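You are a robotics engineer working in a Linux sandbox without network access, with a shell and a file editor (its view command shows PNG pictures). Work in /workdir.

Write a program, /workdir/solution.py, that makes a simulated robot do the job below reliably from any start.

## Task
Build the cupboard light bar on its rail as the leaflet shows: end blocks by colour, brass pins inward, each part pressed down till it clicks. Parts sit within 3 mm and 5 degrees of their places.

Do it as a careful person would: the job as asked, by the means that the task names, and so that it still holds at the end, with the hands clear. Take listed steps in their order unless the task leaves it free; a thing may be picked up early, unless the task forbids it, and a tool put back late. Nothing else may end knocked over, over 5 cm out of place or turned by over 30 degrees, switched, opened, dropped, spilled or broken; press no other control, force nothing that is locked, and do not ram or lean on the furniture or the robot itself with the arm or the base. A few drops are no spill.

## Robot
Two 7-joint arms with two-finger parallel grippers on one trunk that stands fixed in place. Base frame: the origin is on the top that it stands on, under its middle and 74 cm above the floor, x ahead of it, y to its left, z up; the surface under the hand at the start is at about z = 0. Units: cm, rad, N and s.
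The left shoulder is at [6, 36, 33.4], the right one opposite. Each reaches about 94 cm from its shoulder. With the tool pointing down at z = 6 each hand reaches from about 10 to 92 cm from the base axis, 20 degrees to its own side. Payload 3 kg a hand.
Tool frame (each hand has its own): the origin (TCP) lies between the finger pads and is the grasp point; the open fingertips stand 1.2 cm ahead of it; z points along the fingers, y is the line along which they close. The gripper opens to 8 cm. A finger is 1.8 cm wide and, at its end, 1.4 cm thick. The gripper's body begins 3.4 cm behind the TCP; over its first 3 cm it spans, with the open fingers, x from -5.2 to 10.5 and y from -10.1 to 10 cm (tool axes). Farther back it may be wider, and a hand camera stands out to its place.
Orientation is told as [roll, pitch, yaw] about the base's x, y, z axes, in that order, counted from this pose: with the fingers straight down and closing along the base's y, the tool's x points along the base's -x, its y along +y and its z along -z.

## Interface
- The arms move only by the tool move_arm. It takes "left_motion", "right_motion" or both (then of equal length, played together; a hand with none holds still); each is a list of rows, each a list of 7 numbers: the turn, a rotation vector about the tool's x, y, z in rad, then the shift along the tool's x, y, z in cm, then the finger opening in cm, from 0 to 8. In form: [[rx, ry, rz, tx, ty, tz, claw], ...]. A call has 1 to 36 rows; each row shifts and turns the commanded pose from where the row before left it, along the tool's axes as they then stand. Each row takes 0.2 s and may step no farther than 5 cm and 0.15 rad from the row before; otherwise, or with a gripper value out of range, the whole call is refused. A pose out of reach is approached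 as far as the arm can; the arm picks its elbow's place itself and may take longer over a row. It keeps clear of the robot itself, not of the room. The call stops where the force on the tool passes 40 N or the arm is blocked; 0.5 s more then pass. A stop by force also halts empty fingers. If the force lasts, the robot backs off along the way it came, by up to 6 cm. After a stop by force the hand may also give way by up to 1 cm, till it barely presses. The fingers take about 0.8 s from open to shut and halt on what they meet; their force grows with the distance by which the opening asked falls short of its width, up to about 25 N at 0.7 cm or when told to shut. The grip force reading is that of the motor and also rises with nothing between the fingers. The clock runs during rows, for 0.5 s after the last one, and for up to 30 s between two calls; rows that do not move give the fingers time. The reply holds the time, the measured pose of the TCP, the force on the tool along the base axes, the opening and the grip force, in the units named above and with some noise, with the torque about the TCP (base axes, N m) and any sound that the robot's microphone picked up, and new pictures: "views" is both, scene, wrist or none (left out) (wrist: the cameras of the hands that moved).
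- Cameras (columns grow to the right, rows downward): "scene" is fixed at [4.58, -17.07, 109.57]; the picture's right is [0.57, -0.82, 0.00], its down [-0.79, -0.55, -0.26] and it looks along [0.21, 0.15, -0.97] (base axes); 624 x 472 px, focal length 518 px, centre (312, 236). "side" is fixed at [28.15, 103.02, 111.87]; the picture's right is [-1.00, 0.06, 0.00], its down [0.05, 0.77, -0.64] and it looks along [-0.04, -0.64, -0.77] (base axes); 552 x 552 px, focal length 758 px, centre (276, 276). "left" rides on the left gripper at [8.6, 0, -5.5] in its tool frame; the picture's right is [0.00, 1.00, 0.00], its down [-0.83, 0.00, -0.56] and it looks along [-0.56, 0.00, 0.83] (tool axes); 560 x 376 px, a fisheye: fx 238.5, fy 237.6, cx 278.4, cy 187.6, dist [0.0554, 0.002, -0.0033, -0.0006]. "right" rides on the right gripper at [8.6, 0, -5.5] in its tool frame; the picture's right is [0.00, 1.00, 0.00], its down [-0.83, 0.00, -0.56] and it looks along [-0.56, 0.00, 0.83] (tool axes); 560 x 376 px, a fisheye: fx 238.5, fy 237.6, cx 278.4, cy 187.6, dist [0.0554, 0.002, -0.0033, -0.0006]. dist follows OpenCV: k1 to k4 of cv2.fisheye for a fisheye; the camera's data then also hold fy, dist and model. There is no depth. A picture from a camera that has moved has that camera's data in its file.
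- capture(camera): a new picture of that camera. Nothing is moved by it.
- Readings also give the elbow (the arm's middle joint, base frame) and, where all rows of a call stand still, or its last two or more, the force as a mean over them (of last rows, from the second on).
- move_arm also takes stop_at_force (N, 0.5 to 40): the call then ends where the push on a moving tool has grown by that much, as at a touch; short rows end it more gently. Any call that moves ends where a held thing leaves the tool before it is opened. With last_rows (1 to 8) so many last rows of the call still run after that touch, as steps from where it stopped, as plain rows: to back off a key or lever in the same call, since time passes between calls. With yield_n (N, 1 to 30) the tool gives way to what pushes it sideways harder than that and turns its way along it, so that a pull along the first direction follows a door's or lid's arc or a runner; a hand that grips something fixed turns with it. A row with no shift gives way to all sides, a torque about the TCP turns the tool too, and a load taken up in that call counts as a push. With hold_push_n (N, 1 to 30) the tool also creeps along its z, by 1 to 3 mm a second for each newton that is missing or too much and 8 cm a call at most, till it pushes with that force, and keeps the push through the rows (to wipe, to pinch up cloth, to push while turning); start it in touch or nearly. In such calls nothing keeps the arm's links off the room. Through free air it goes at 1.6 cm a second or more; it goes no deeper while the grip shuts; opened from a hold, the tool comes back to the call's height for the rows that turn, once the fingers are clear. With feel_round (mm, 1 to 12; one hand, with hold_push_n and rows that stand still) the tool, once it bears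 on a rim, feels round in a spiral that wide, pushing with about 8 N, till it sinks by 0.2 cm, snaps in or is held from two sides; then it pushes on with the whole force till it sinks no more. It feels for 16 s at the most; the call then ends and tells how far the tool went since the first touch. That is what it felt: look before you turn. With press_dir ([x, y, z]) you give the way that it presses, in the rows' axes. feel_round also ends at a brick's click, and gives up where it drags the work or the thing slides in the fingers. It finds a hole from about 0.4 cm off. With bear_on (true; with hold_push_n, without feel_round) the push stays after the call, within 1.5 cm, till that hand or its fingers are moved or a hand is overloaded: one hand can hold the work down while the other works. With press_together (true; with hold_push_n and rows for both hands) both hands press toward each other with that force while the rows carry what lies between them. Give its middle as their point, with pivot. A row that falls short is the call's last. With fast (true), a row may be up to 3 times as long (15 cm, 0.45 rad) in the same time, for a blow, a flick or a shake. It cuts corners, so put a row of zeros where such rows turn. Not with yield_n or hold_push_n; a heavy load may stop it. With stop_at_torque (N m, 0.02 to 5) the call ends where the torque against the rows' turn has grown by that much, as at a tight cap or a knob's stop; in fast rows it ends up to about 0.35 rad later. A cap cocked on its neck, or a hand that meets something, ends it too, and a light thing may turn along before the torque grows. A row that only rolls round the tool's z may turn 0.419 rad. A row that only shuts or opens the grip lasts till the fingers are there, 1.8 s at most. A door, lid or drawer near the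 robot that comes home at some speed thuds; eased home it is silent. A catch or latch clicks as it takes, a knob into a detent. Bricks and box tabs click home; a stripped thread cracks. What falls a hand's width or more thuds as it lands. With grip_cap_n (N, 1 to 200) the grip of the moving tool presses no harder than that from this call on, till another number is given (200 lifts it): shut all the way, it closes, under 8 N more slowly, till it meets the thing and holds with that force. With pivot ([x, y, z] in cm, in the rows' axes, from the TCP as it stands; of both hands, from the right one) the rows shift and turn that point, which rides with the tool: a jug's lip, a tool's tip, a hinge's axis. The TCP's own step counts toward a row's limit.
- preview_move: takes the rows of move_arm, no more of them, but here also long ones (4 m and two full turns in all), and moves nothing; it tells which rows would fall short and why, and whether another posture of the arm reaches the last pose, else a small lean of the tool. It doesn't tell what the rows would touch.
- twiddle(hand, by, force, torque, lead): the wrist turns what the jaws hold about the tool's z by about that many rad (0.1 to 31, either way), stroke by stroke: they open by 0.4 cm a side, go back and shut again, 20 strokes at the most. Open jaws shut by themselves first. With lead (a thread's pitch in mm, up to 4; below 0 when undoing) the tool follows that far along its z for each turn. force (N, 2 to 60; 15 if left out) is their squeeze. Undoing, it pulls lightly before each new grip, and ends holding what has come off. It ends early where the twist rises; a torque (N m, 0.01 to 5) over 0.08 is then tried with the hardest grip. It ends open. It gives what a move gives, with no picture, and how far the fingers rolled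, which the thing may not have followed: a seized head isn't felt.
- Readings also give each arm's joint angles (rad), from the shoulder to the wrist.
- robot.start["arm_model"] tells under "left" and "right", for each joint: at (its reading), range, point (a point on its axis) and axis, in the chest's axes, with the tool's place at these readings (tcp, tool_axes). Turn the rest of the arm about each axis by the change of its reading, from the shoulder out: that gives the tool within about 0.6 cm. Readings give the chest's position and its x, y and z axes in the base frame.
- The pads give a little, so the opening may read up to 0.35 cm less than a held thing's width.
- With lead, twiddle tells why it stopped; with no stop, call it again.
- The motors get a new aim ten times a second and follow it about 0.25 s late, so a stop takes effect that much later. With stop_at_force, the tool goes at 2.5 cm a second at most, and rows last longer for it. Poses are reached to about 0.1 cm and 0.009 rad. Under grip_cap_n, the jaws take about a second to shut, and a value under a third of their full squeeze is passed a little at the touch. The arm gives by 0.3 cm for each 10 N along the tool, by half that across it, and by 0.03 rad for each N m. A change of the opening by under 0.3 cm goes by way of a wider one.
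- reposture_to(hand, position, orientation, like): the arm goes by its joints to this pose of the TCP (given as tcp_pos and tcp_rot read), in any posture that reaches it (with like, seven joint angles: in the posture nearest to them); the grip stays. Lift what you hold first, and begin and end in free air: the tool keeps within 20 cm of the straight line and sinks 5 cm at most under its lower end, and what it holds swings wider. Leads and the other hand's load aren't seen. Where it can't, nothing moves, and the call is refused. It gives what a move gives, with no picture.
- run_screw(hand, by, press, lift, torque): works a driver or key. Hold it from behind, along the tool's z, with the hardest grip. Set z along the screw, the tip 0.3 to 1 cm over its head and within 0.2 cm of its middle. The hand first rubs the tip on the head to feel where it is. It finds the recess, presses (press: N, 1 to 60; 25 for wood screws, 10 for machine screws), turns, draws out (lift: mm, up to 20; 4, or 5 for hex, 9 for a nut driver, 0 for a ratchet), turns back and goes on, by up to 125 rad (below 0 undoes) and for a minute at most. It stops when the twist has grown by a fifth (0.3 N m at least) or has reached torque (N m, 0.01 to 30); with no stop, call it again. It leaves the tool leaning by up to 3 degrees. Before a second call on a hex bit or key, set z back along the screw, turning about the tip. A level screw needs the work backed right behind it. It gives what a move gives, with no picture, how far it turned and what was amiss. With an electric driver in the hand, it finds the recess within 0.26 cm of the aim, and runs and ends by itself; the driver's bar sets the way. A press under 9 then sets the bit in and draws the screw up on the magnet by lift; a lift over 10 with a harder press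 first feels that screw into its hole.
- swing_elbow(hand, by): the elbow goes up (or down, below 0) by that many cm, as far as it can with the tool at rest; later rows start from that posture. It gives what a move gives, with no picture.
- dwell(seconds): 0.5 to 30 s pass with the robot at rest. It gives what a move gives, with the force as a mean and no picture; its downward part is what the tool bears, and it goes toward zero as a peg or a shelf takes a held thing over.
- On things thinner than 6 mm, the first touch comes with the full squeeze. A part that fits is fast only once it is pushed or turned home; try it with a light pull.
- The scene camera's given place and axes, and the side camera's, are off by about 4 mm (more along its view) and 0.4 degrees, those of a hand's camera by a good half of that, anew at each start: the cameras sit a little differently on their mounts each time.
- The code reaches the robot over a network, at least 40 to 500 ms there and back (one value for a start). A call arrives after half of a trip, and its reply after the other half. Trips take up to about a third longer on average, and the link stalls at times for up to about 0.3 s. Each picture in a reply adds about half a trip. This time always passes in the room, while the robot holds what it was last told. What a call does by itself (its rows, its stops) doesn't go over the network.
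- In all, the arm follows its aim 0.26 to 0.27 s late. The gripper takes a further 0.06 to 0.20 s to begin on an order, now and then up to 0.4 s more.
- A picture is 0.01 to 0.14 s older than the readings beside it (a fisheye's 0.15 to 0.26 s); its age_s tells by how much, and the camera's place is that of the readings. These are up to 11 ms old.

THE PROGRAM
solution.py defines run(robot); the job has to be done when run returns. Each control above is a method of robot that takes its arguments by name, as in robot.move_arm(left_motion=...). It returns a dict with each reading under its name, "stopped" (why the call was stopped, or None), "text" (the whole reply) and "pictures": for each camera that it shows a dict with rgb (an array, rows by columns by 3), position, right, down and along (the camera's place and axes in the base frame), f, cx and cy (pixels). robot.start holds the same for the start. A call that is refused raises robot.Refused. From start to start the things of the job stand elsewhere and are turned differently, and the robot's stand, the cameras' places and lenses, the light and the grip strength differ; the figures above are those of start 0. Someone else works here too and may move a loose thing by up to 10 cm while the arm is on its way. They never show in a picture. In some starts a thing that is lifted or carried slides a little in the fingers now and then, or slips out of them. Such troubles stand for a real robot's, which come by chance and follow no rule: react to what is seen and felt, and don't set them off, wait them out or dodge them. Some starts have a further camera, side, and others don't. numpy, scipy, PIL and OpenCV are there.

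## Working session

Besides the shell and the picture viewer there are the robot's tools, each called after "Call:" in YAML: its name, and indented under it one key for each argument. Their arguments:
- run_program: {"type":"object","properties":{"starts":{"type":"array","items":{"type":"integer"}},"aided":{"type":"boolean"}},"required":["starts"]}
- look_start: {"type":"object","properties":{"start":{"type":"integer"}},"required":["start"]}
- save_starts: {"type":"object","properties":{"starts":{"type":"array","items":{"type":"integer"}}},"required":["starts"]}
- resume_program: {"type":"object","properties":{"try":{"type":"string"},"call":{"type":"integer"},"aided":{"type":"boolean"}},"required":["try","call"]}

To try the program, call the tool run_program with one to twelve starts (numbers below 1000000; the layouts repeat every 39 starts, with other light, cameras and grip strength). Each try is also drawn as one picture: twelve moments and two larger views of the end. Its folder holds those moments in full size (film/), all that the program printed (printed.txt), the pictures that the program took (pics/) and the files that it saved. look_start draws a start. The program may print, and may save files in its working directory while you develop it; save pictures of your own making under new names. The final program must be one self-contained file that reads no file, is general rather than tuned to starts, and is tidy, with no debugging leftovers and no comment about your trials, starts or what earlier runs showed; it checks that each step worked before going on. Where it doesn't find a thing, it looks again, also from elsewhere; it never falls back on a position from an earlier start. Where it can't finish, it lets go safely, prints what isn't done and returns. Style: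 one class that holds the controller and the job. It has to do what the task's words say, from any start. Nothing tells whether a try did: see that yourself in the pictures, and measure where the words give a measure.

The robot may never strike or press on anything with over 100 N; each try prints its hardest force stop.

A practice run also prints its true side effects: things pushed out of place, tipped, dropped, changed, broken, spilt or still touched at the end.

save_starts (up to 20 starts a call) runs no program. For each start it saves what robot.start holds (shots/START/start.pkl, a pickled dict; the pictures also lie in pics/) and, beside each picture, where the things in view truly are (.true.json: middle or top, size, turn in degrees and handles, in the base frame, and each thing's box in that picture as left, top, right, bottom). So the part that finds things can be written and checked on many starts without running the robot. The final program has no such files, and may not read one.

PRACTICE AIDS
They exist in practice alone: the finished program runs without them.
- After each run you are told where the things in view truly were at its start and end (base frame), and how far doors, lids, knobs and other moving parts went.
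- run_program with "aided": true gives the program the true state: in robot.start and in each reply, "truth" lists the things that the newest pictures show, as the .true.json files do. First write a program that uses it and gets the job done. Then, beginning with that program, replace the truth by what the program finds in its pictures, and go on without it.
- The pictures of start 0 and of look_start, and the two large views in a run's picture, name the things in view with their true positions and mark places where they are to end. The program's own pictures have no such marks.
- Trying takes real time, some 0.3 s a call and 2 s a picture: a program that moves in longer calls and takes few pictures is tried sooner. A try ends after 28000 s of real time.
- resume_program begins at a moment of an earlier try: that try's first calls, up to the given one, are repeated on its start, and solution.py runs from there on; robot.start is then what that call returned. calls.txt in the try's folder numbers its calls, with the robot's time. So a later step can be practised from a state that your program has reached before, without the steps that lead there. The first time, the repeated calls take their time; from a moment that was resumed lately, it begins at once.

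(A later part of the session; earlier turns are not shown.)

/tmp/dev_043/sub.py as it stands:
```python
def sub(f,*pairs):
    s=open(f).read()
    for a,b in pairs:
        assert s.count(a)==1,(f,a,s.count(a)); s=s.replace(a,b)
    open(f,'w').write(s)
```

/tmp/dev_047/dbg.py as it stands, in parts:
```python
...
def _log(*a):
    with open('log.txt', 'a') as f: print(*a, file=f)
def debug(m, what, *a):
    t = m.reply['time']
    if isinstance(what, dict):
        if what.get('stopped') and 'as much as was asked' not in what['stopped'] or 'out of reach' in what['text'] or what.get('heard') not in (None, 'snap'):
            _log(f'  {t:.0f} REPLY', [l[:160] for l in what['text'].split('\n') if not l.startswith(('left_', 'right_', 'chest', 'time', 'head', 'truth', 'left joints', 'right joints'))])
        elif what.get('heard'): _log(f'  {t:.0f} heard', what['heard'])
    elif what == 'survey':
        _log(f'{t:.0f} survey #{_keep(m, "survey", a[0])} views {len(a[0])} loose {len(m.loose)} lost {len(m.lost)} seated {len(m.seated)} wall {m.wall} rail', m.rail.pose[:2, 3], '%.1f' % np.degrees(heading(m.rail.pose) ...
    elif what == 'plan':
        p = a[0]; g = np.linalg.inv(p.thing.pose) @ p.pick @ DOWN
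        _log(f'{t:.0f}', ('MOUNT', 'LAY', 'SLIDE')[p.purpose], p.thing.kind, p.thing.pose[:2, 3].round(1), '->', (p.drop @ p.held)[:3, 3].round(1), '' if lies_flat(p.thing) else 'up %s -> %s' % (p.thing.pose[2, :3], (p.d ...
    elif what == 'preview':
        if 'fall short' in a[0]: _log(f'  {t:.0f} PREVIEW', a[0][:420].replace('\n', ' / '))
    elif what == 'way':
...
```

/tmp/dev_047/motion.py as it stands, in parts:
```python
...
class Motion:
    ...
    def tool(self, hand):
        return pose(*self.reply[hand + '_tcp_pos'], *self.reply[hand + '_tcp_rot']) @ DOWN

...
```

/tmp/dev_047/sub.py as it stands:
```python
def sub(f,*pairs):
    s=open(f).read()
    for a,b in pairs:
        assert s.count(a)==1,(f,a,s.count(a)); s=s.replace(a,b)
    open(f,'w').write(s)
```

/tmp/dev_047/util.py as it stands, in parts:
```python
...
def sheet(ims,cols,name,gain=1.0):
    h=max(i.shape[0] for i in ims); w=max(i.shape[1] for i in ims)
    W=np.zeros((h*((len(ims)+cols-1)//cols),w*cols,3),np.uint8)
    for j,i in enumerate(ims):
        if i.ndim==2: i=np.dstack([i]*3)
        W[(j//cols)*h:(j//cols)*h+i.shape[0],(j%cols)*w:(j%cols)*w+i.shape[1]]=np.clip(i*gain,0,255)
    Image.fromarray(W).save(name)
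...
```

Call:
run_program:
  starts: [1014,1015,1016,1017,1018,1019,1020,1021,1022,1023]

```text
start 1014: the program ran to its end; ended at 1082 s after 669 calls; force stops 0; side effects: none; picture: runs/047_start1014/film.png
truly, at the start (base frame, cm): light rail middle [29.6, 8.5, 0.6], turned -91.0 degrees; lamp module middle [37.8, 21.2, 1.1], turned 114.0 degrees; lamp module middle [18.0, 19.3, 1.1], turned 155.0 degrees; lamp module middle [37.1, 4.3, 1.1], turned -78.0 degrees; lamp module middle [18.2, -21.0, 1.1], turned 169.0 degrees; power block middle [37.6, 31.2, 1.1], turned -154.0 degrees; sensor block middle [43.4, -22.9, 1.1], turned -64.0 degrees; link piece middle [22.0, 34.2, 0.7], turned -172.0 degrees; link piece middle [33.7, 43.9, 0.7], turned 90.0 degrees; link piece middle [13.4, -7.1, 0.7], turned 116.0 degrees; link piece middle [46.4, 1.0, 0.7], turned 76.0 degrees; link piece middle [40.8, 41.0, 0.7], turned 1.0 degrees; opal cover middle [17.7, 5.0, 1.2], turned -36.0 degrees; opal cover middle [46.8, 10.0, 1.2], turned -104.0 degrees; opal cover middle [38.4, -10.1, 1.2], turned 115.0 degrees; opal cover middle [56.5, -22.2, 1.2], turned -122.0 degrees
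truly, at the end (base frame, cm): light rail middle [29.7, 8.6, 0.6], turned -91.0 degrees; lamp module middle [29.6, 3.6, 1.6], turned 89.0 degrees; lamp module middle [29.8, 13.6, 1.6], turned 89.0 degrees; lamp module middle [29.4, -6.4, 1.6], turned -91.0 degrees; lamp module middle [30.0, 23.6, 1.6], turned 89.0 degrees; power block middle [30.1, 30.6, 1.6], turned -91.0 degrees; sensor block middle [29.3, -13.5, 1.6], turned -92.0 degrees; link piece middle [29.9, 18.6, 2.6], turned 89.0 degrees; link piece middle [29.3, -11.4, 2.6], turned -91.0 degrees; link piece middle [29.5, -1.4, 2.6], turned 89.0 degrees; link piece middle [29.7, 8.6, 2.6], turned 89.0 degrees; link piece middle [30.1, 28.6, 2.6], turned -91.0 degrees; opal cover middle [30.0, 23.6, 1.7], turned -91.0 degrees; opal cover middle [29.8, 13.6, 1.7], turned -91.0 degrees; opal cover middle [29.6, 3.6, 1.7], turned 89.0 degrees; opal cover middle [29.4, -6.4, 1.7], turned -92.0 degrees
The cover did not click in at 15 cm along the rail.
The cover did not click in at -5 cm along the rail.
The light bar is built.

start 1015: the program ran to its end; ended at 949 s after 617 calls; force stops 0; side effects: none; picture: runs/047_start1015/film.png
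truly, at the start (base frame, cm): light rail middle [29.1, 1.0, 0.6], turned -90.0 degrees; lamp module middle [36.9, 25.2, 1.1], turned -87.0 degrees; lamp module middle [17.3, 14.0, 1.1], turned 79.0 degrees; lamp module middle [35.6, 3.3, 1.1], turned -102.0 degrees; lamp module middle [36.6, -12.3, 1.1], turned -84.0 degrees; power block middle [41.3, 37.7, 1.1], turned 39.0 degrees; sensor block middle [46.1, -21.1, 1.1], turned 99.0 degrees; link piece middle [31.8, 30.4, 0.7], turned 3.0 degrees; link piece middle [34.6, 36.4, 0.7], turned -2.0 degrees; link piece middle [58.7, -24.1, 0.7], turned -122.0 degrees; link piece middle [39.4, -24.2, 0.7], turned 142.0 degrees; link piece middle [20.7, 34.3, 0.7], turned -2.0 degrees; opal cover middle [40.7, 14.8, 1.2], turned 167.0 degrees; opal cover middle [19.4, 28.3, 1.2], turned 149.0 degrees; opal cover middle [44.2, 3.6, 1.2], turned 91.0 degrees; opal cover middle [42.7, -6.3, 1.2], turned -105.0 degrees
truly, at the end (base frame, cm): light rail middle [29.0, 0.9, 0.6], turned -90.0 degrees; lamp module middle [29.0, -14.1, 1.6], turned -90.0 degrees; lamp module middle [28.9, 5.9, 1.6], turned 90.0 degrees; lamp module middle [28.9, 15.9, 1.6], turned -90.0 degrees; lamp module middle [29.0, -4.1, 1.6], turned -90.0 degrees; power block middle [28.9, 23.0, 1.6], turned -90.0 degrees; sensor block middle [29.0, -21.2, 1.6], turned -90.0 degrees; link piece middle [28.9, 10.9, 2.6], turned 90.0 degrees; link piece middle [28.9, 20.9, 2.6], turned -90.0 degrees; link piece middle [29.0, -9.1, 2.6], turned -90.0 degrees; link piece middle [29.0, 0.9, 2.6], turned 90.0 degrees; link piece middle [29.0, -19.1, 2.6], turned -90.0 degrees; opal cover middle [28.9, 15.9, 1.7], turned 90.0 degrees; opal cover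 middle [28.9, 5.9, 1.7], turned 90.0 degrees; opal cover middle [29.0, -4.1, 1.7], turned 90.0 degrees; opal cover middle [29.0, -14.1, 1.7], turned -90.0 degrees
Setback: the power block is not in the hand.
The cover did not click in at 5 cm along the rail.
The cover did not click in at -5 cm along the rail.
The light bar is built.

start 1016: the program ran to its end; ended at 826 s after 543 calls; force stops 1, the hardest at 40 N; side effects: none; picture: runs/047_start1016/film.png
truly, at the start (base frame, cm): light rail middle [29.9, 6.3, 0.6], turned -90.0 degrees; lamp module middle [58.1, 35.9, 1.1], turned 149.0 degrees; lamp module middle [21.2, 4.4, 1.1], turned -85.0 degrees; lamp module middle [38.4, 1.6, 1.1], turned -87.0 degrees; lamp module middle [39.5, -12.8, 1.1], turned -66.0 degrees; power block middle [40.3, 32.0, 1.1], turned -99.0 degrees; sensor block middle [40.8, -24.5, 1.1], turned 64.0 degrees; link piece middle [33.2, 36.1, 0.7], turned -148.0 degrees; link piece middle [35.6, 17.4, 0.7], turned 129.0 degrees; link piece middle [45.4, -12.4, 0.7], turned -93.0 degrees; link piece middle [45.9, -17.6, 0.7], turned -82.0 degrees; link piece middle [36.6, 23.6, 0.7], turned 83.0 degrees; opal cover middle [42.0, 23.1, 1.2], turned -88.0 degrees; opal cover middle [45.8, 9.2, 1.2], turned -118.0 degrees; opal cover middle [43.5, 0.0, 1.2], turned -90.0 degrees; opal cover middle [10.5, 5.7, 1.2], turned -165.0 degrees
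truly, at the end (base frame, cm): light rail middle [29.8, 6.0, 0.6], turned -90.0 degrees; lamp module middle [29.8, 11.0, 1.6], turned -90.0 degrees; lamp module middle [29.9, 1.0, 1.6], turned -89.0 degrees; lamp module middle [29.7, 21.0, 1.6], turned -89.0 degrees; lamp module middle [29.9, -9.0, 1.6], turned -90.0 degrees; power block middle [29.7, 28.1, 1.6], turned -90.0 degrees; sensor block middle [30.0, -16.1, 1.6], turned -90.0 degrees; link piece middle [29.8, 6.0, 2.6], turned -89.0 degrees; link piece middle [29.7, 16.0, 2.6], turned 90.0 degrees; link piece middle [30.0, -14.0, 2.6], turned -90.0 degrees; link piece middle [29.9, -4.0, 2.6], turned -90.0 degrees; link piece middle [29.7, 26.0, 2.6], turned 90.0 degrees; opal cover middle [29.7, 21.0, 1.7], turned -90.0 degrees; opal cover middle [29.8, 11.0, 1.7], turned -90.0 degrees; opal cover middle [29.9, 1.0, 1.7], turned -90.0 degrees; opal cover middle [29.9, -9.0, 1.7], turned -90.0 degrees
The cover did not click in at -5 cm along the rail.
The cover did not click in at 5 cm along the rail.
The light bar is built.

start 1017: the program ran to its end; ended at 1016 s after 624 calls; force stops 0; side effects: none; picture: runs/047_start1017/film.png
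truly, at the start (base frame, cm): light rail middle [28.2, 6.3, 0.6], turned -91.0 degrees; lamp module middle [56.2, 38.3, 1.1], turned -103.0 degrees; lamp module middle [19.5, 19.8, 1.1], turned 116.0 degrees; lamp module middle [35.7, 0.4, 1.1], turned -97.0 degrees; lamp module middle [42.7, -7.9, 1.1], turned -64.0 degrees; power block middle [45.1, 26.7, 1.1], turned 90.0 degrees; sensor block middle [38.1, -19.4, 1.1], turned -87.0 degrees; link piece middle [39.0, 32.0, 0.7], turned -39.0 degrees; link piece middle [39.7, 38.7, 0.7], turned 156.0 degrees; link piece middle [38.4, -25.1, 0.7], turned -93.0 degrees; link piece middle [44.5, -20.8, 0.7], turned 87.0 degrees; link piece middle [40.5, 26.7, 0.7], turned -102.0 degrees; opal cover middle [35.7, 19.6, 1.2], turned -68.0 degrees; opal cover middle [17.9, -1.9, 1.2], turned 124.0 degrees; opal cover middle [46.2, 16.4, 1.2], turned -85.0 degrees; opal cover middle [45.7, 1.7, 1.2], turned -169.0 degrees
truly, at the end (base frame, cm): light rail middle [28.2, 6.2, 0.6], turned -91.0 degrees; lamp module middle [28.4, 21.2, 1.6], turned -91.0 degrees; lamp module middle [28.3, 11.2, 1.6], turned 89.0 degrees; lamp module middle [28.1, -8.8, 1.6], turned -91.0 degrees; lamp module middle [28.2, 1.2, 1.6], turned -91.0 degrees; power block middle [28.5, 28.3, 1.6], turned -91.0 degrees; sensor block middle [28.0, -15.9, 1.6], turned -91.0 degrees; link piece middle [28.5, 26.2, 2.6], turned -91.0 degrees; link piece middle [28.4, 16.2, 2.6], turned 89.0 degrees; link piece middle [28.1, -3.8, 2.6], turned -91.0 degrees; link piece middle [28.0, -13.8, 2.6], turned 89.0 degrees; link piece middle [28.2, 6.2, 2.6], turned -91.0 degrees; opal cover middle [28.4, 21.2, 1.7], turned -91.0 degrees; opal cover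 middle [28.3, 11.2, 1.7], turned 89.0 degrees; opal cover middle [28.2, 1.2, 1.7], turned -91.0 degrees; opal cover middle [28.1, -8.8, 1.7], turned 89.0 degrees
Setback: the lamp is not where it was.
The cover did not click in at 5 cm along the rail.
The cover did not click in at 5 cm along the rail.
The light bar is built.

start 1018: the program ran to its end; ended at 866 s after 532 calls; force stops 0; side effects: none; picture: runs/047_start1018/film.png
truly, at the start (base frame, cm): light rail middle [28.4, 8.6, 0.6], turned -91.0 degrees; lamp module middle [19.0, 18.5, 1.1], turned 123.0 degrees; lamp module middle [35.1, 15.6, 1.1], turned -89.0 degrees; lamp module middle [38.5, 1.3, 1.1], turned -154.0 degrees; lamp module middle [19.7, -4.7, 1.1], turned 119.0 degrees; power block middle [43.3, 34.2, 1.1], turned 165.0 degrees; sensor block middle [37.2, -24.5, 1.1], turned -129.0 degrees; link piece middle [49.8, 28.5, 0.7], turned 121.0 degrees; link piece middle [23.9, 38.2, 0.7], turned -154.0 degrees; link piece middle [35.9, -5.4, 0.7], turned -164.0 degrees; link piece middle [28.4, -20.7, 0.7], turned 103.0 degrees; link piece middle [35.2, 32.7, 0.7], turned -130.0 degrees; opal cover middle [42.2, 25.3, 1.2], turned -107.0 degrees; opal cover middle [41.2, 11.2, 1.2], turned -116.0 degrees; opal cover middle [44.0, -14.0, 1.2], turned 51.0 degrees; opal cover middle [35.4, -15.4, 1.2], turned -96.0 degrees
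truly, at the end (base frame, cm): light rail middle [28.2, 8.5, 0.6], turned -91.0 degrees; lamp module middle [28.3, 13.5, 1.6], turned 89.0 degrees; lamp module middle [28.2, 3.5, 1.6], turned -91.0 degrees; lamp module middle [28.1, -6.5, 1.6], turned -90.0 degrees; lamp module middle [28.4, 23.5, 1.6], turned 89.0 degrees; power block middle [28.5, 30.6, 1.6], turned -91.0 degrees; sensor block middle [28.0, -13.6, 1.6], turned -90.0 degrees; link piece middle [28.2, 8.5, 2.6], turned 89.0 degrees; link piece middle [28.4, 28.5, 2.6], turned -91.0 degrees; link piece middle [28.1, -1.5, 2.6], turned -91.0 degrees; link piece middle [28.0, -11.5, 2.6], turned 90.0 degrees; link piece middle [28.3, 18.5, 2.6], turned -90.0 degrees; opal cover middle [28.4, 23.5, 1.7], turned -91.0 degrees; opal cover middle [28.3, 13.5, 1.7], turned -91.0 degrees; opal cover middle [28.2, 3.5, 1.7], turned 89.0 degrees; opal cover middle [28.1, -6.5, 1.7], turned -91.0 degrees
The cover did not click in at 5 cm along the rail.
The light bar is built.

start 1019: the program ran to its end; ended at 1010 s after 632 calls; force stops 0; side effects: none; picture: runs/047_start1019/film.png
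truly, at the start (base frame, cm): light rail middle [28.5, 5.5, 0.6], turned -90.0 degrees; lamp module middle [39.3, 22.0, 1.1], turned 16.0 degrees; lamp module middle [36.2, 7.3, 1.1], turned -87.0 degrees; lamp module middle [16.7, 4.4, 1.1], turned -170.0 degrees; lamp module middle [34.6, -11.4, 1.1], turned -82.0 degrees; power block middle [41.9, 34.8, 1.1], turned -55.0 degrees; sensor block middle [19.0, -21.8, 1.1], turned 125.0 degrees; link piece middle [36.0, 40.4, 0.7], turned 60.0 degrees; link piece middle [11.3, 25.1, 0.7], turned -157.0 degrees; link piece middle [56.1, -24.7, 0.7], turned -142.0 degrees; link piece middle [37.6, -22.2, 0.7], turned -64.0 degrees; link piece middle [17.2, 12.1, 0.7], turned 152.0 degrees; opal cover middle [56.0, 33.1, 1.2], turned -2.0 degrees; opal cover middle [43.4, 10.5, 1.2], turned -112.0 degrees; opal cover middle [45.6, -0.5, 1.2], turned -97.0 degrees; opal cover middle [44.0, -9.4, 1.2], turned 11.0 degrees
truly, at the end (base frame, cm): light rail middle [28.8, 5.1, 0.6], turned -89.0 degrees; lamp module middle [28.6, 20.1, 1.6], turned 91.0 degrees; lamp module middle [28.9, 0.1, 1.6], turned -89.0 degrees; lamp module middle [28.7, 10.1, 1.6], turned 91.0 degrees; lamp module middle [29.0, -9.9, 1.6], turned -89.0 degrees; power block middle [28.6, 27.2, 1.6], turned -89.0 degrees; sensor block middle [29.0, -17.0, 1.6], turned -90.0 degrees; link piece middle [28.6, 25.1, 2.6], turned 91.0 degrees; link piece middle [28.7, 15.1, 2.6], turned -90.0 degrees; link piece middle [28.9, -4.9, 2.6], turned -89.0 degrees; link piece middle [29.0, -14.9, 2.6], turned -89.0 degrees; link piece middle [28.8, 5.1, 2.6], turned 91.0 degrees; opal cover middle [28.6, 20.1, 1.7], turned 90.0 degrees; opal cover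 middle [28.7, 10.1, 1.7], turned -89.0 degrees; opal cover middle [28.9, 0.1, 1.7], turned -89.0 degrees; opal cover middle [29.0, -9.9, 1.7], turned 90.0 degrees
The cover did not click in at 5 cm along the rail.
The cover did not click in at -5 cm along the rail.
The cover did not click in at -15 cm along the rail.
The light bar is built.

start 1020: the program ran to its end; ended at 813 s after 529 calls; force stops 0; side effects: none; picture: runs/047_start1020/film.png
truly, at the start (base frame, cm): light rail middle [27.7, 53.8, 0.6], turned -90.0 degrees; lamp module middle [34.9, 70.7, 1.1], turned -75.0 degrees; lamp module middle [8.2, 78.7, 1.1], turned 9.0 degrees; lamp module middle [37.5, 51.6, 1.1], turned 71.0 degrees; lamp module middle [36.0, 36.9, 1.1], turned -110.0 degrees; power block middle [49.1, 83.0, 1.1], turned 62.0 degrees; sensor block middle [39.0, 28.0, 1.1], turned 12.0 degrees; link piece middle [37.6, 84.2, 0.7], turned -165.0 degrees; link piece middle [20.3, 72.9, 0.7], turned -13.0 degrees; link piece middle [43.4, 42.3, 0.7], turned -83.0 degrees; link piece middle [46.5, 50.7, 0.7], turned -167.0 degrees; link piece middle [35.0, 61.3, 0.7], turned -27.0 degrees; opal cover middle [44.8, 63.7, 1.2], turned 124.0 degrees; opal cover middle [20.0, 84.7, 1.2], turned -120.0 degrees; opal cover middle [13.6, 58.8, 1.2], turned 130.0 degrees; opal cover middle [52.8, 25.0, 1.2], turned 25.0 degrees
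truly, at the end (base frame, cm): light rail middle [28.0, 53.7, 0.6], turned -90.0 degrees; lamp module middle [27.8, 68.7, 1.6], turned -89.0 degrees; lamp module middle [28.1, 38.7, 1.6], turned -90.0 degrees; lamp module middle [27.9, 58.7, 1.6], turned 90.0 degrees; lamp module middle [28.0, 48.7, 1.6], turned -90.0 degrees; power block middle [27.8, 75.8, 1.6], turned -89.0 degrees; sensor block middle [28.2, 31.6, 1.6], turned -89.0 degrees; link piece middle [28.0, 53.7, 2.6], turned -90.0 degrees; link piece middle [27.8, 73.7, 2.6], turned -90.0 degrees; link piece middle [28.1, 33.7, 2.6], turned -90.0 degrees; link piece middle [28.1, 43.7, 2.6], turned -90.0 degrees; link piece middle [27.9, 63.7, 2.6], turned -89.0 degrees; opal cover middle [27.8, 68.7, 1.7], turned 91.0 degrees; opal cover middle [27.9, 58.7, 1.7], turned 91.0 degrees; opal cover middle [28.0, 48.7, 1.7], turned 90.0 degrees; opal cover middle [28.1, 38.7, 1.7], turned 90.0 degrees
Setback: the lamp is not in the hand.
The cover did not click in at -15 cm along the rail.
The light bar is built.

start 1021: the program ran to its end; ended at 1249 s after 672 calls; force stops 0; side effects: none; picture: runs/047_start1021/film.png
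truly, at the start (base frame, cm): light rail middle [28.5, 5.5, 0.6], turned -90.0 degrees; lamp module middle [43.7, 38.5, 1.1], turned 86.0 degrees; lamp module middle [9.7, 19.5, 1.1], turned -154.0 degrees; lamp module middle [22.4, 0.6, 1.1], turned 86.0 degrees; lamp module middle [35.2, -2.9, 1.1], turned -103.0 degrees; power block middle [36.2, 33.0, 1.1], turned -1.0 degrees; sensor block middle [31.5, -25.6, 1.1], turned -79.0 degrees; link piece middle [37.2, 43.9, 0.7], turned 103.0 degrees; link piece middle [45.3, 12.2, 0.7], turned 164.0 degrees; link piece middle [41.6, -23.2, 0.7], turned -123.0 degrees; link piece middle [46.2, -16.6, 0.7], turned -140.0 degrees; link piece middle [32.0, 41.8, 0.7], turned -104.0 degrees; opal cover middle [27.3, 35.4, 1.2], turned 14.0 degrees; opal cover middle [43.4, 0.8, 1.2], turned -87.0 degrees; opal cover middle [38.6, 13.9, 1.2], turned -70.0 degrees; opal cover middle [37.4, -13.5, 1.2], turned -28.0 degrees
truly, at the end (base frame, cm): light rail middle [28.6, 5.4, 0.6], turned -90.0 degrees; lamp module middle [28.5, 10.4, 1.6], turned 90.0 degrees; lamp module middle [28.5, 20.4, 1.6], turned -90.0 degrees; lamp module middle [28.6, 0.4, 1.6], turned 90.0 degrees; lamp module middle [28.6, -9.6, 1.6], turned -90.0 degrees; power block middle [28.5, 27.5, 1.6], turned -90.0 degrees; sensor block middle [28.6, -16.7, 1.6], turned -90.0 degrees; link piece middle [28.5, 25.4, 2.6], turned 90.0 degrees; link piece middle [28.6, 5.4, 2.6], turned 90.0 degrees; link piece middle [28.6, -14.6, 2.6], turned -90.0 degrees; link piece middle [28.6, -4.6, 2.6], turned -90.0 degrees; link piece middle [28.5, 15.4, 2.6], turned -90.0 degrees; opal cover middle [28.5, 20.4, 1.7], turned -90.0 degrees; opal cover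 middle [28.5, 10.4, 1.7], turned -90.0 degrees; opal cover middle [28.6, 0.4, 1.7], turned -90.0 degrees; opal cover middle [28.6, -9.6, 1.7], turned -90.0 degrees
The cover did not click in at -5 cm along the rail.
The cover did not click in at -15 cm along the rail.
The light bar is built.

start 1022: the program ran to its end; ended at 1093 s after 645 calls; force stops 0; side effects: none; picture: runs/047_start1022/film.png
truly, at the start (base frame, cm): light rail middle [28.5, 5.5, 0.6], turned -90.0 degrees; lamp module middle [8.6, 20.6, 1.1], turned 41.0 degrees; lamp module middle [42.7, 13.9, 1.1], turned 169.0 degrees; lamp module middle [37.8, 2.9, 1.1], turned -110.0 degrees; lamp module middle [19.8, 1.9, 1.1], turned -76.0 degrees; power block middle [43.3, 28.9, 1.1], turned -99.0 degrees; sensor block middle [35.7, -24.0, 1.1], turned 40.0 degrees; link piece middle [48.4, 6.3, 0.7], turned 72.0 degrees; link piece middle [21.4, 33.0, 0.7], turned -180.0 degrees; link piece middle [16.2, -8.8, 0.7], turned 56.0 degrees; link piece middle [40.4, -15.5, 0.7], turned 69.0 degrees; link piece middle [18.3, 10.3, 0.7], turned 19.0 degrees; opal cover middle [55.5, 40.0, 1.2], turned 150.0 degrees; opal cover middle [41.5, 37.1, 1.2], turned -125.0 degrees; opal cover middle [51.3, -21.0, 1.2], turned 162.0 degrees; opal cover middle [46.5, -7.7, 1.2], turned -111.0 degrees
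truly, at the end (base frame, cm): light rail middle [28.6, 4.9, 0.6], turned -90.0 degrees; lamp module middle [28.6, 19.9, 1.6], turned 90.0 degrees; lamp module middle [28.6, 9.9, 1.6], turned -90.0 degrees; lamp module middle [28.5, -10.1, 1.6], turned -90.0 degrees; lamp module middle [28.5, -0.1, 1.6], turned -90.0 degrees; power block middle [28.6, 27.0, 1.6], turned -90.0 degrees; sensor block middle [28.5, -17.2, 1.6], turned -90.0 degrees; link piece middle [28.6, 14.9, 2.6], turned 90.0 degrees; link piece middle [28.6, 24.9, 2.6], turned 90.0 degrees; link piece middle [28.5, -5.1, 2.6], turned 89.0 degrees; link piece middle [28.5, -15.1, 2.6], turned 90.0 degrees; link piece middle [28.6, 4.9, 2.6], turned -90.0 degrees; opal cover middle [28.6, 19.9, 1.7], turned -90.0 degrees; opal cover middle [28.6, 9.9, 1.7], turned 90.0 degrees; opal cover middle [28.5, -0.1, 1.7], turned 90.0 degrees; opal cover middle [28.5, -10.1, 1.7], turned -90.0 degrees
The cover did not click in at 5 cm along the rail.
The cover did not click in at 15 cm along the rail.
The cover did not click in at 5 cm along the rail.
The cover did not click in at 15 cm along the rail.
The cover did not click in at 15 cm along the rail.
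The light bar is built.

start 1023: the program ran to its end; ended at 1540 s after 924 calls; force stops 1, the hardest at 40 N; side effects: none; picture: runs/047_start1023/film.png
truly, at the start (base frame, cm): light rail middle [29.1, 45.5, 0.6], turned -88.0 degrees; lamp module middle [17.1, 51.3, 1.1], turned 94.0 degrees; lamp module middle [36.2, 57.2, 1.1], turned -94.0 degrees; lamp module middle [37.2, 38.4, 1.1], turned 81.0 degrees; lamp module middle [38.3, 25.2, 1.1], turned 54.0 degrees; power block middle [41.7, 66.2, 1.1], turned -27.0 degrees; sensor block middle [44.5, 16.2, 1.1], turned -65.0 degrees; link piece middle [29.6, 74.1, 0.7], turned -4.0 degrees; link piece middle [14.9, 73.6, 0.7], turned -67.0 degrees; link piece middle [46.7, 34.5, 0.7], turned -12.0 degrees; link piece middle [30.3, 14.4, 0.7], turned 73.0 degrees; link piece middle [50.9, 78.1, 0.7], turned 13.0 degrees; opal cover middle [14.6, 65.4, 1.2], turned -31.0 degrees; opal cover middle [42.7, 72.2, 1.2], turned 7.0 degrees; opal cover middle [42.9, 49.2, 1.2], turned 117.0 degrees; opal cover middle [56.0, 14.9, 1.2], turned -130.0 degrees
truly, at the end (base frame, cm): light rail middle [29.5, 45.6, 0.6], turned -87.0 degrees; lamp module middle [30.2, 30.7, 1.6], turned 93.0 degrees; lamp module middle [28.8, 60.6, 1.6], turned 93.0 degrees; lamp module middle [29.3, 50.6, 1.6], turned 93.0 degrees; lamp module middle [29.8, 40.7, 1.6], turned 93.0 degrees; power block middle [28.4, 67.7, 1.6], turned -88.0 degrees; sensor block middle [30.6, 23.6, 1.6], turned -87.0 degrees; link piece middle [29.5, 45.6, 2.6], turned -87.0 degrees; link piece middle [29.0, 55.6, 2.6], turned 93.0 degrees; link piece middle [30.5, 25.7, 2.6], turned 93.0 degrees; link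 piece middle [30.0, 35.7, 2.6], turned -87.0 degrees; opal cover middle [28.8, 60.6, 1.7], turned -87.0 degrees; opal cover middle [29.3, 50.6, 1.7], turned -87.0 degrees; opal cover middle [29.8, 40.7, 1.7], turned -87.0 degrees; opal cover middle [30.2, 30.7, 1.7], turned -87.0 degrees
Setback: the lamp is not in the hand.
Setback: the lamp is not in the hand.
Setback: the sensor block did not get there.
Setback: the sensor block has shifted in the hand.
The cover did not click in at -15 cm along the rail.
Setback: the cover has shifted in the hand.
The cover did not click in at 15 cm along the rail.
The cover did not click in at 5 cm along the rail.
The cover did not click in at 15 cm along the rail.
The light bar is built.
```

View /workdir/runs/047_start1023/film.png

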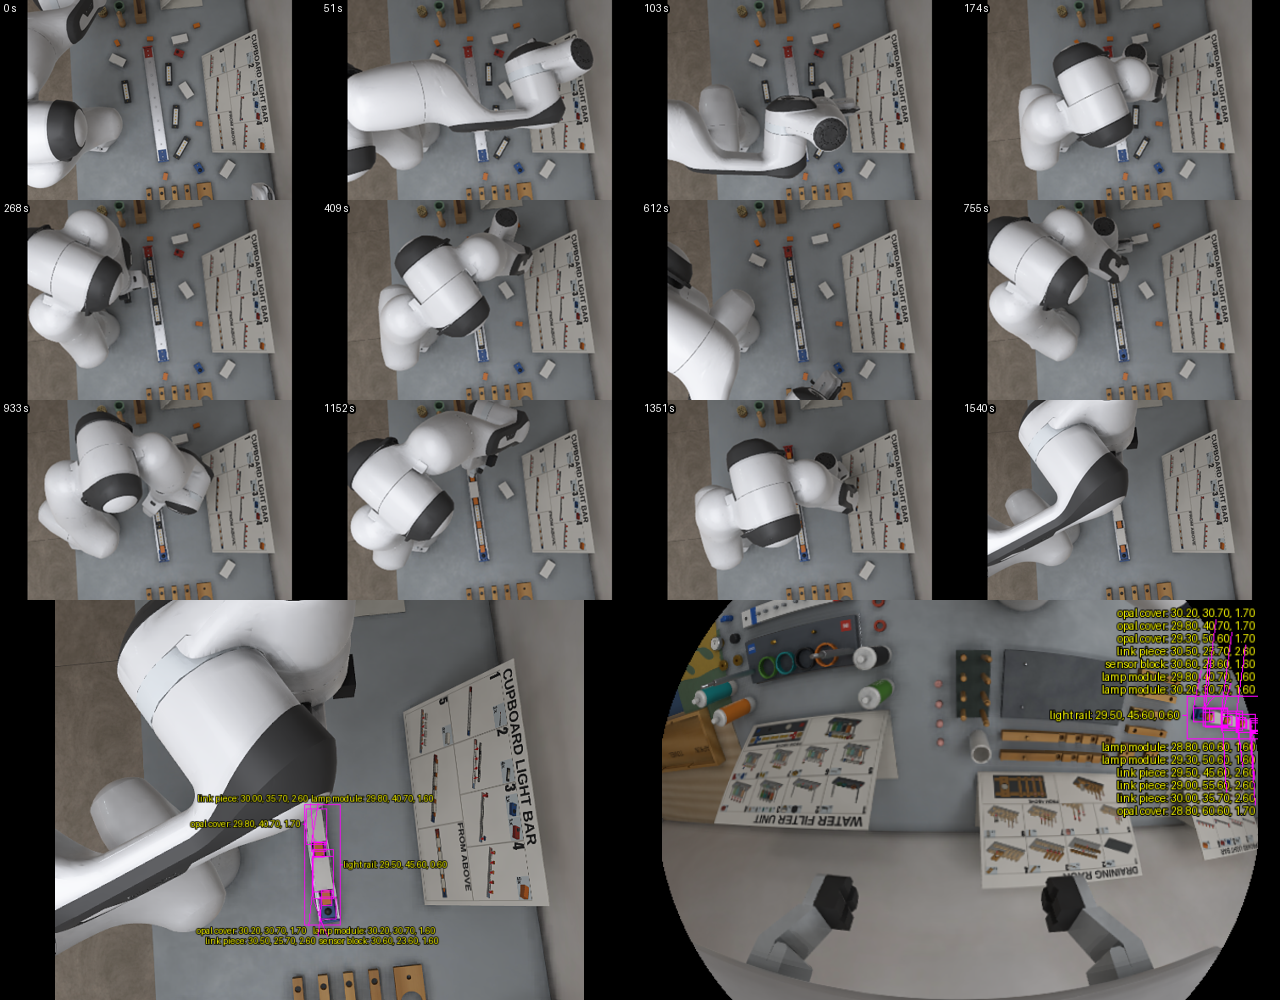

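```bash
cd /workdir/runs; ls 047_start1023 047_start1023/film; ls 047_start1023/pics | grep png | tail -22 | tr '\n' ' '; head -3 047_start1016/calls.txt; grep -v "move_arm$\|capture$\|reposture_to$\|preview_move$" 047_start1016/calls.txt 047_start1023/calls.txt | head
```

```text
047_start1023:
calls.txt
film
film.png
pics
printed.txt
solution.py

047_start1023/film:
00_0s.png
01_51s.png
02_103s.png
03_174s.png
04_268s.png
05_409s.png
06_612s.png
07_755s.png
08_933s.png
09_1152s.png
10_1351s.png
11_1540s.png
885_left.png 887_left.png 889_left.png 892_left.png 894_left.png 896_left.png 898_left.png 900_left.png 902_left.png 904_left.png 907_left.png 909_left.png 911_left.png 913_left.png 920_left.png 929_left.png 933_left.png 943_left.png 947_left.png 962_left.png 972_left.png 976_left.png 1 2.3 s reposture_to
2 4.8 s reposture_to
3 4.8 s capture
```

```bash
cd /workdir/dev; python - <<'EOF'
import cv2,util
ims=[cv2.resize(cv2.imread(f'/workdir/runs/047_start1023/pics/{n}_left.png')[...,::-1],None,fx=1.3,fy=1.3) for n in (894,902,962,976)]
util.sheet(ims,2,'a.png')
EOF
```

```text
(no output)
```

View /workdir/dev/a.png

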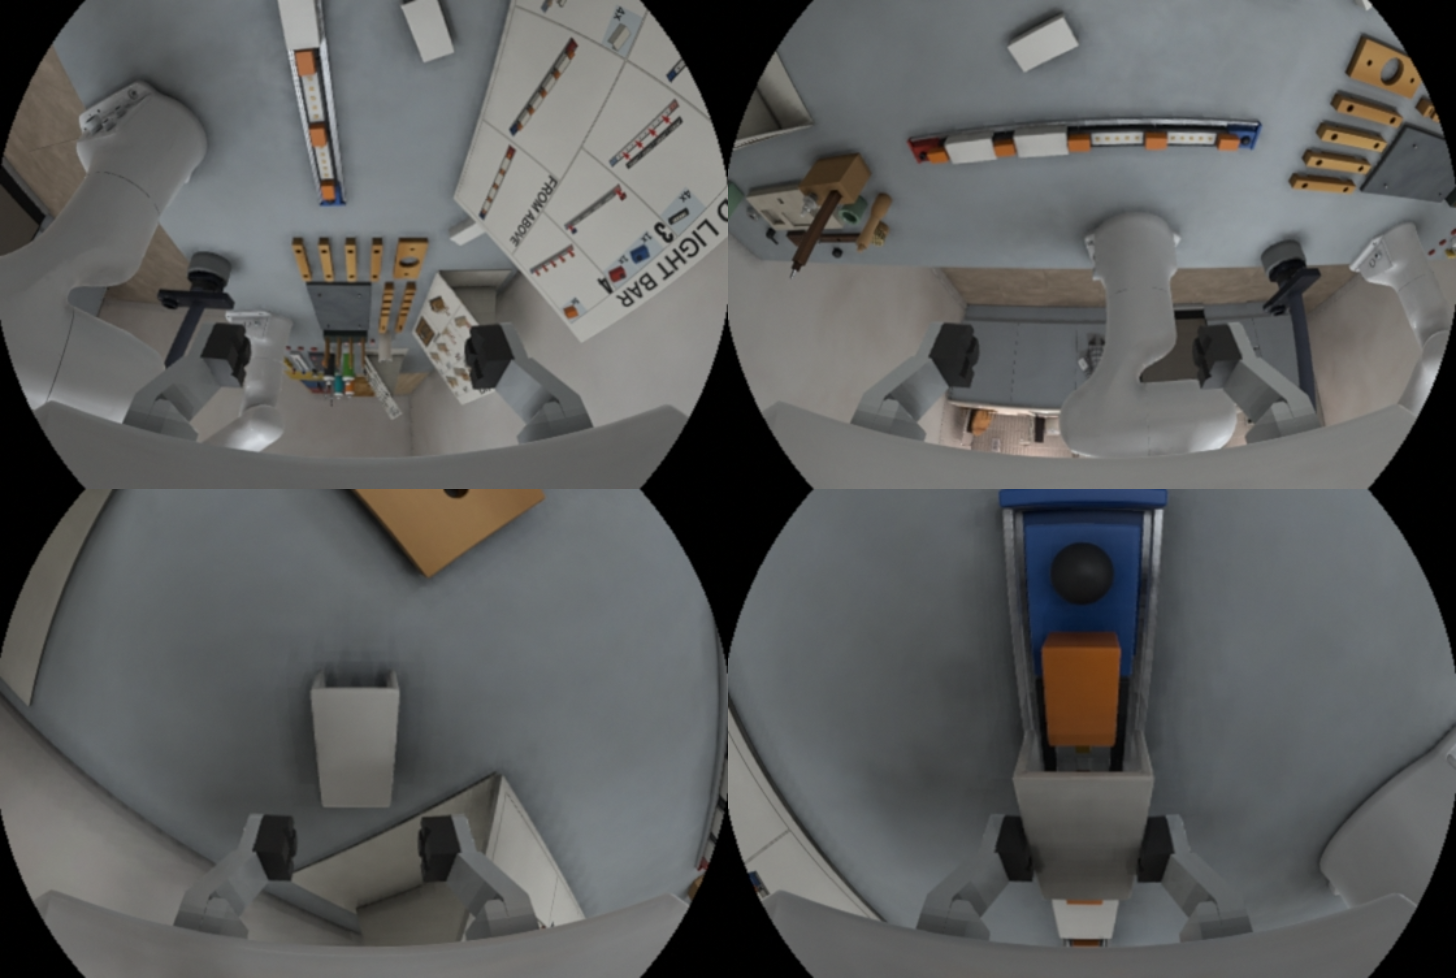

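```bash
cd /workdir/dev; cat > ed.py <<'EOF'
from sub import sub
sub('dbg.py',
("        elif what.get('heard'): _log","""            if 'its limit' in str(what.get('stopped')) or 'blocked' in str(what.get('stopped')):
                _log('    STOP in', [f'{f.name}:{f.lineno}' for f in __import__('traceback').extract_stack()[-8:-2]], what['stopped'], m.busy and (m.tool(m.busy)[:3, 3], what[m.busy + '_force'], what[m.busy + '_opening']))
        elif what.get('heard'): _log"""))
EOF
python ed.py; python build.py
```

```text
1847 lines
```

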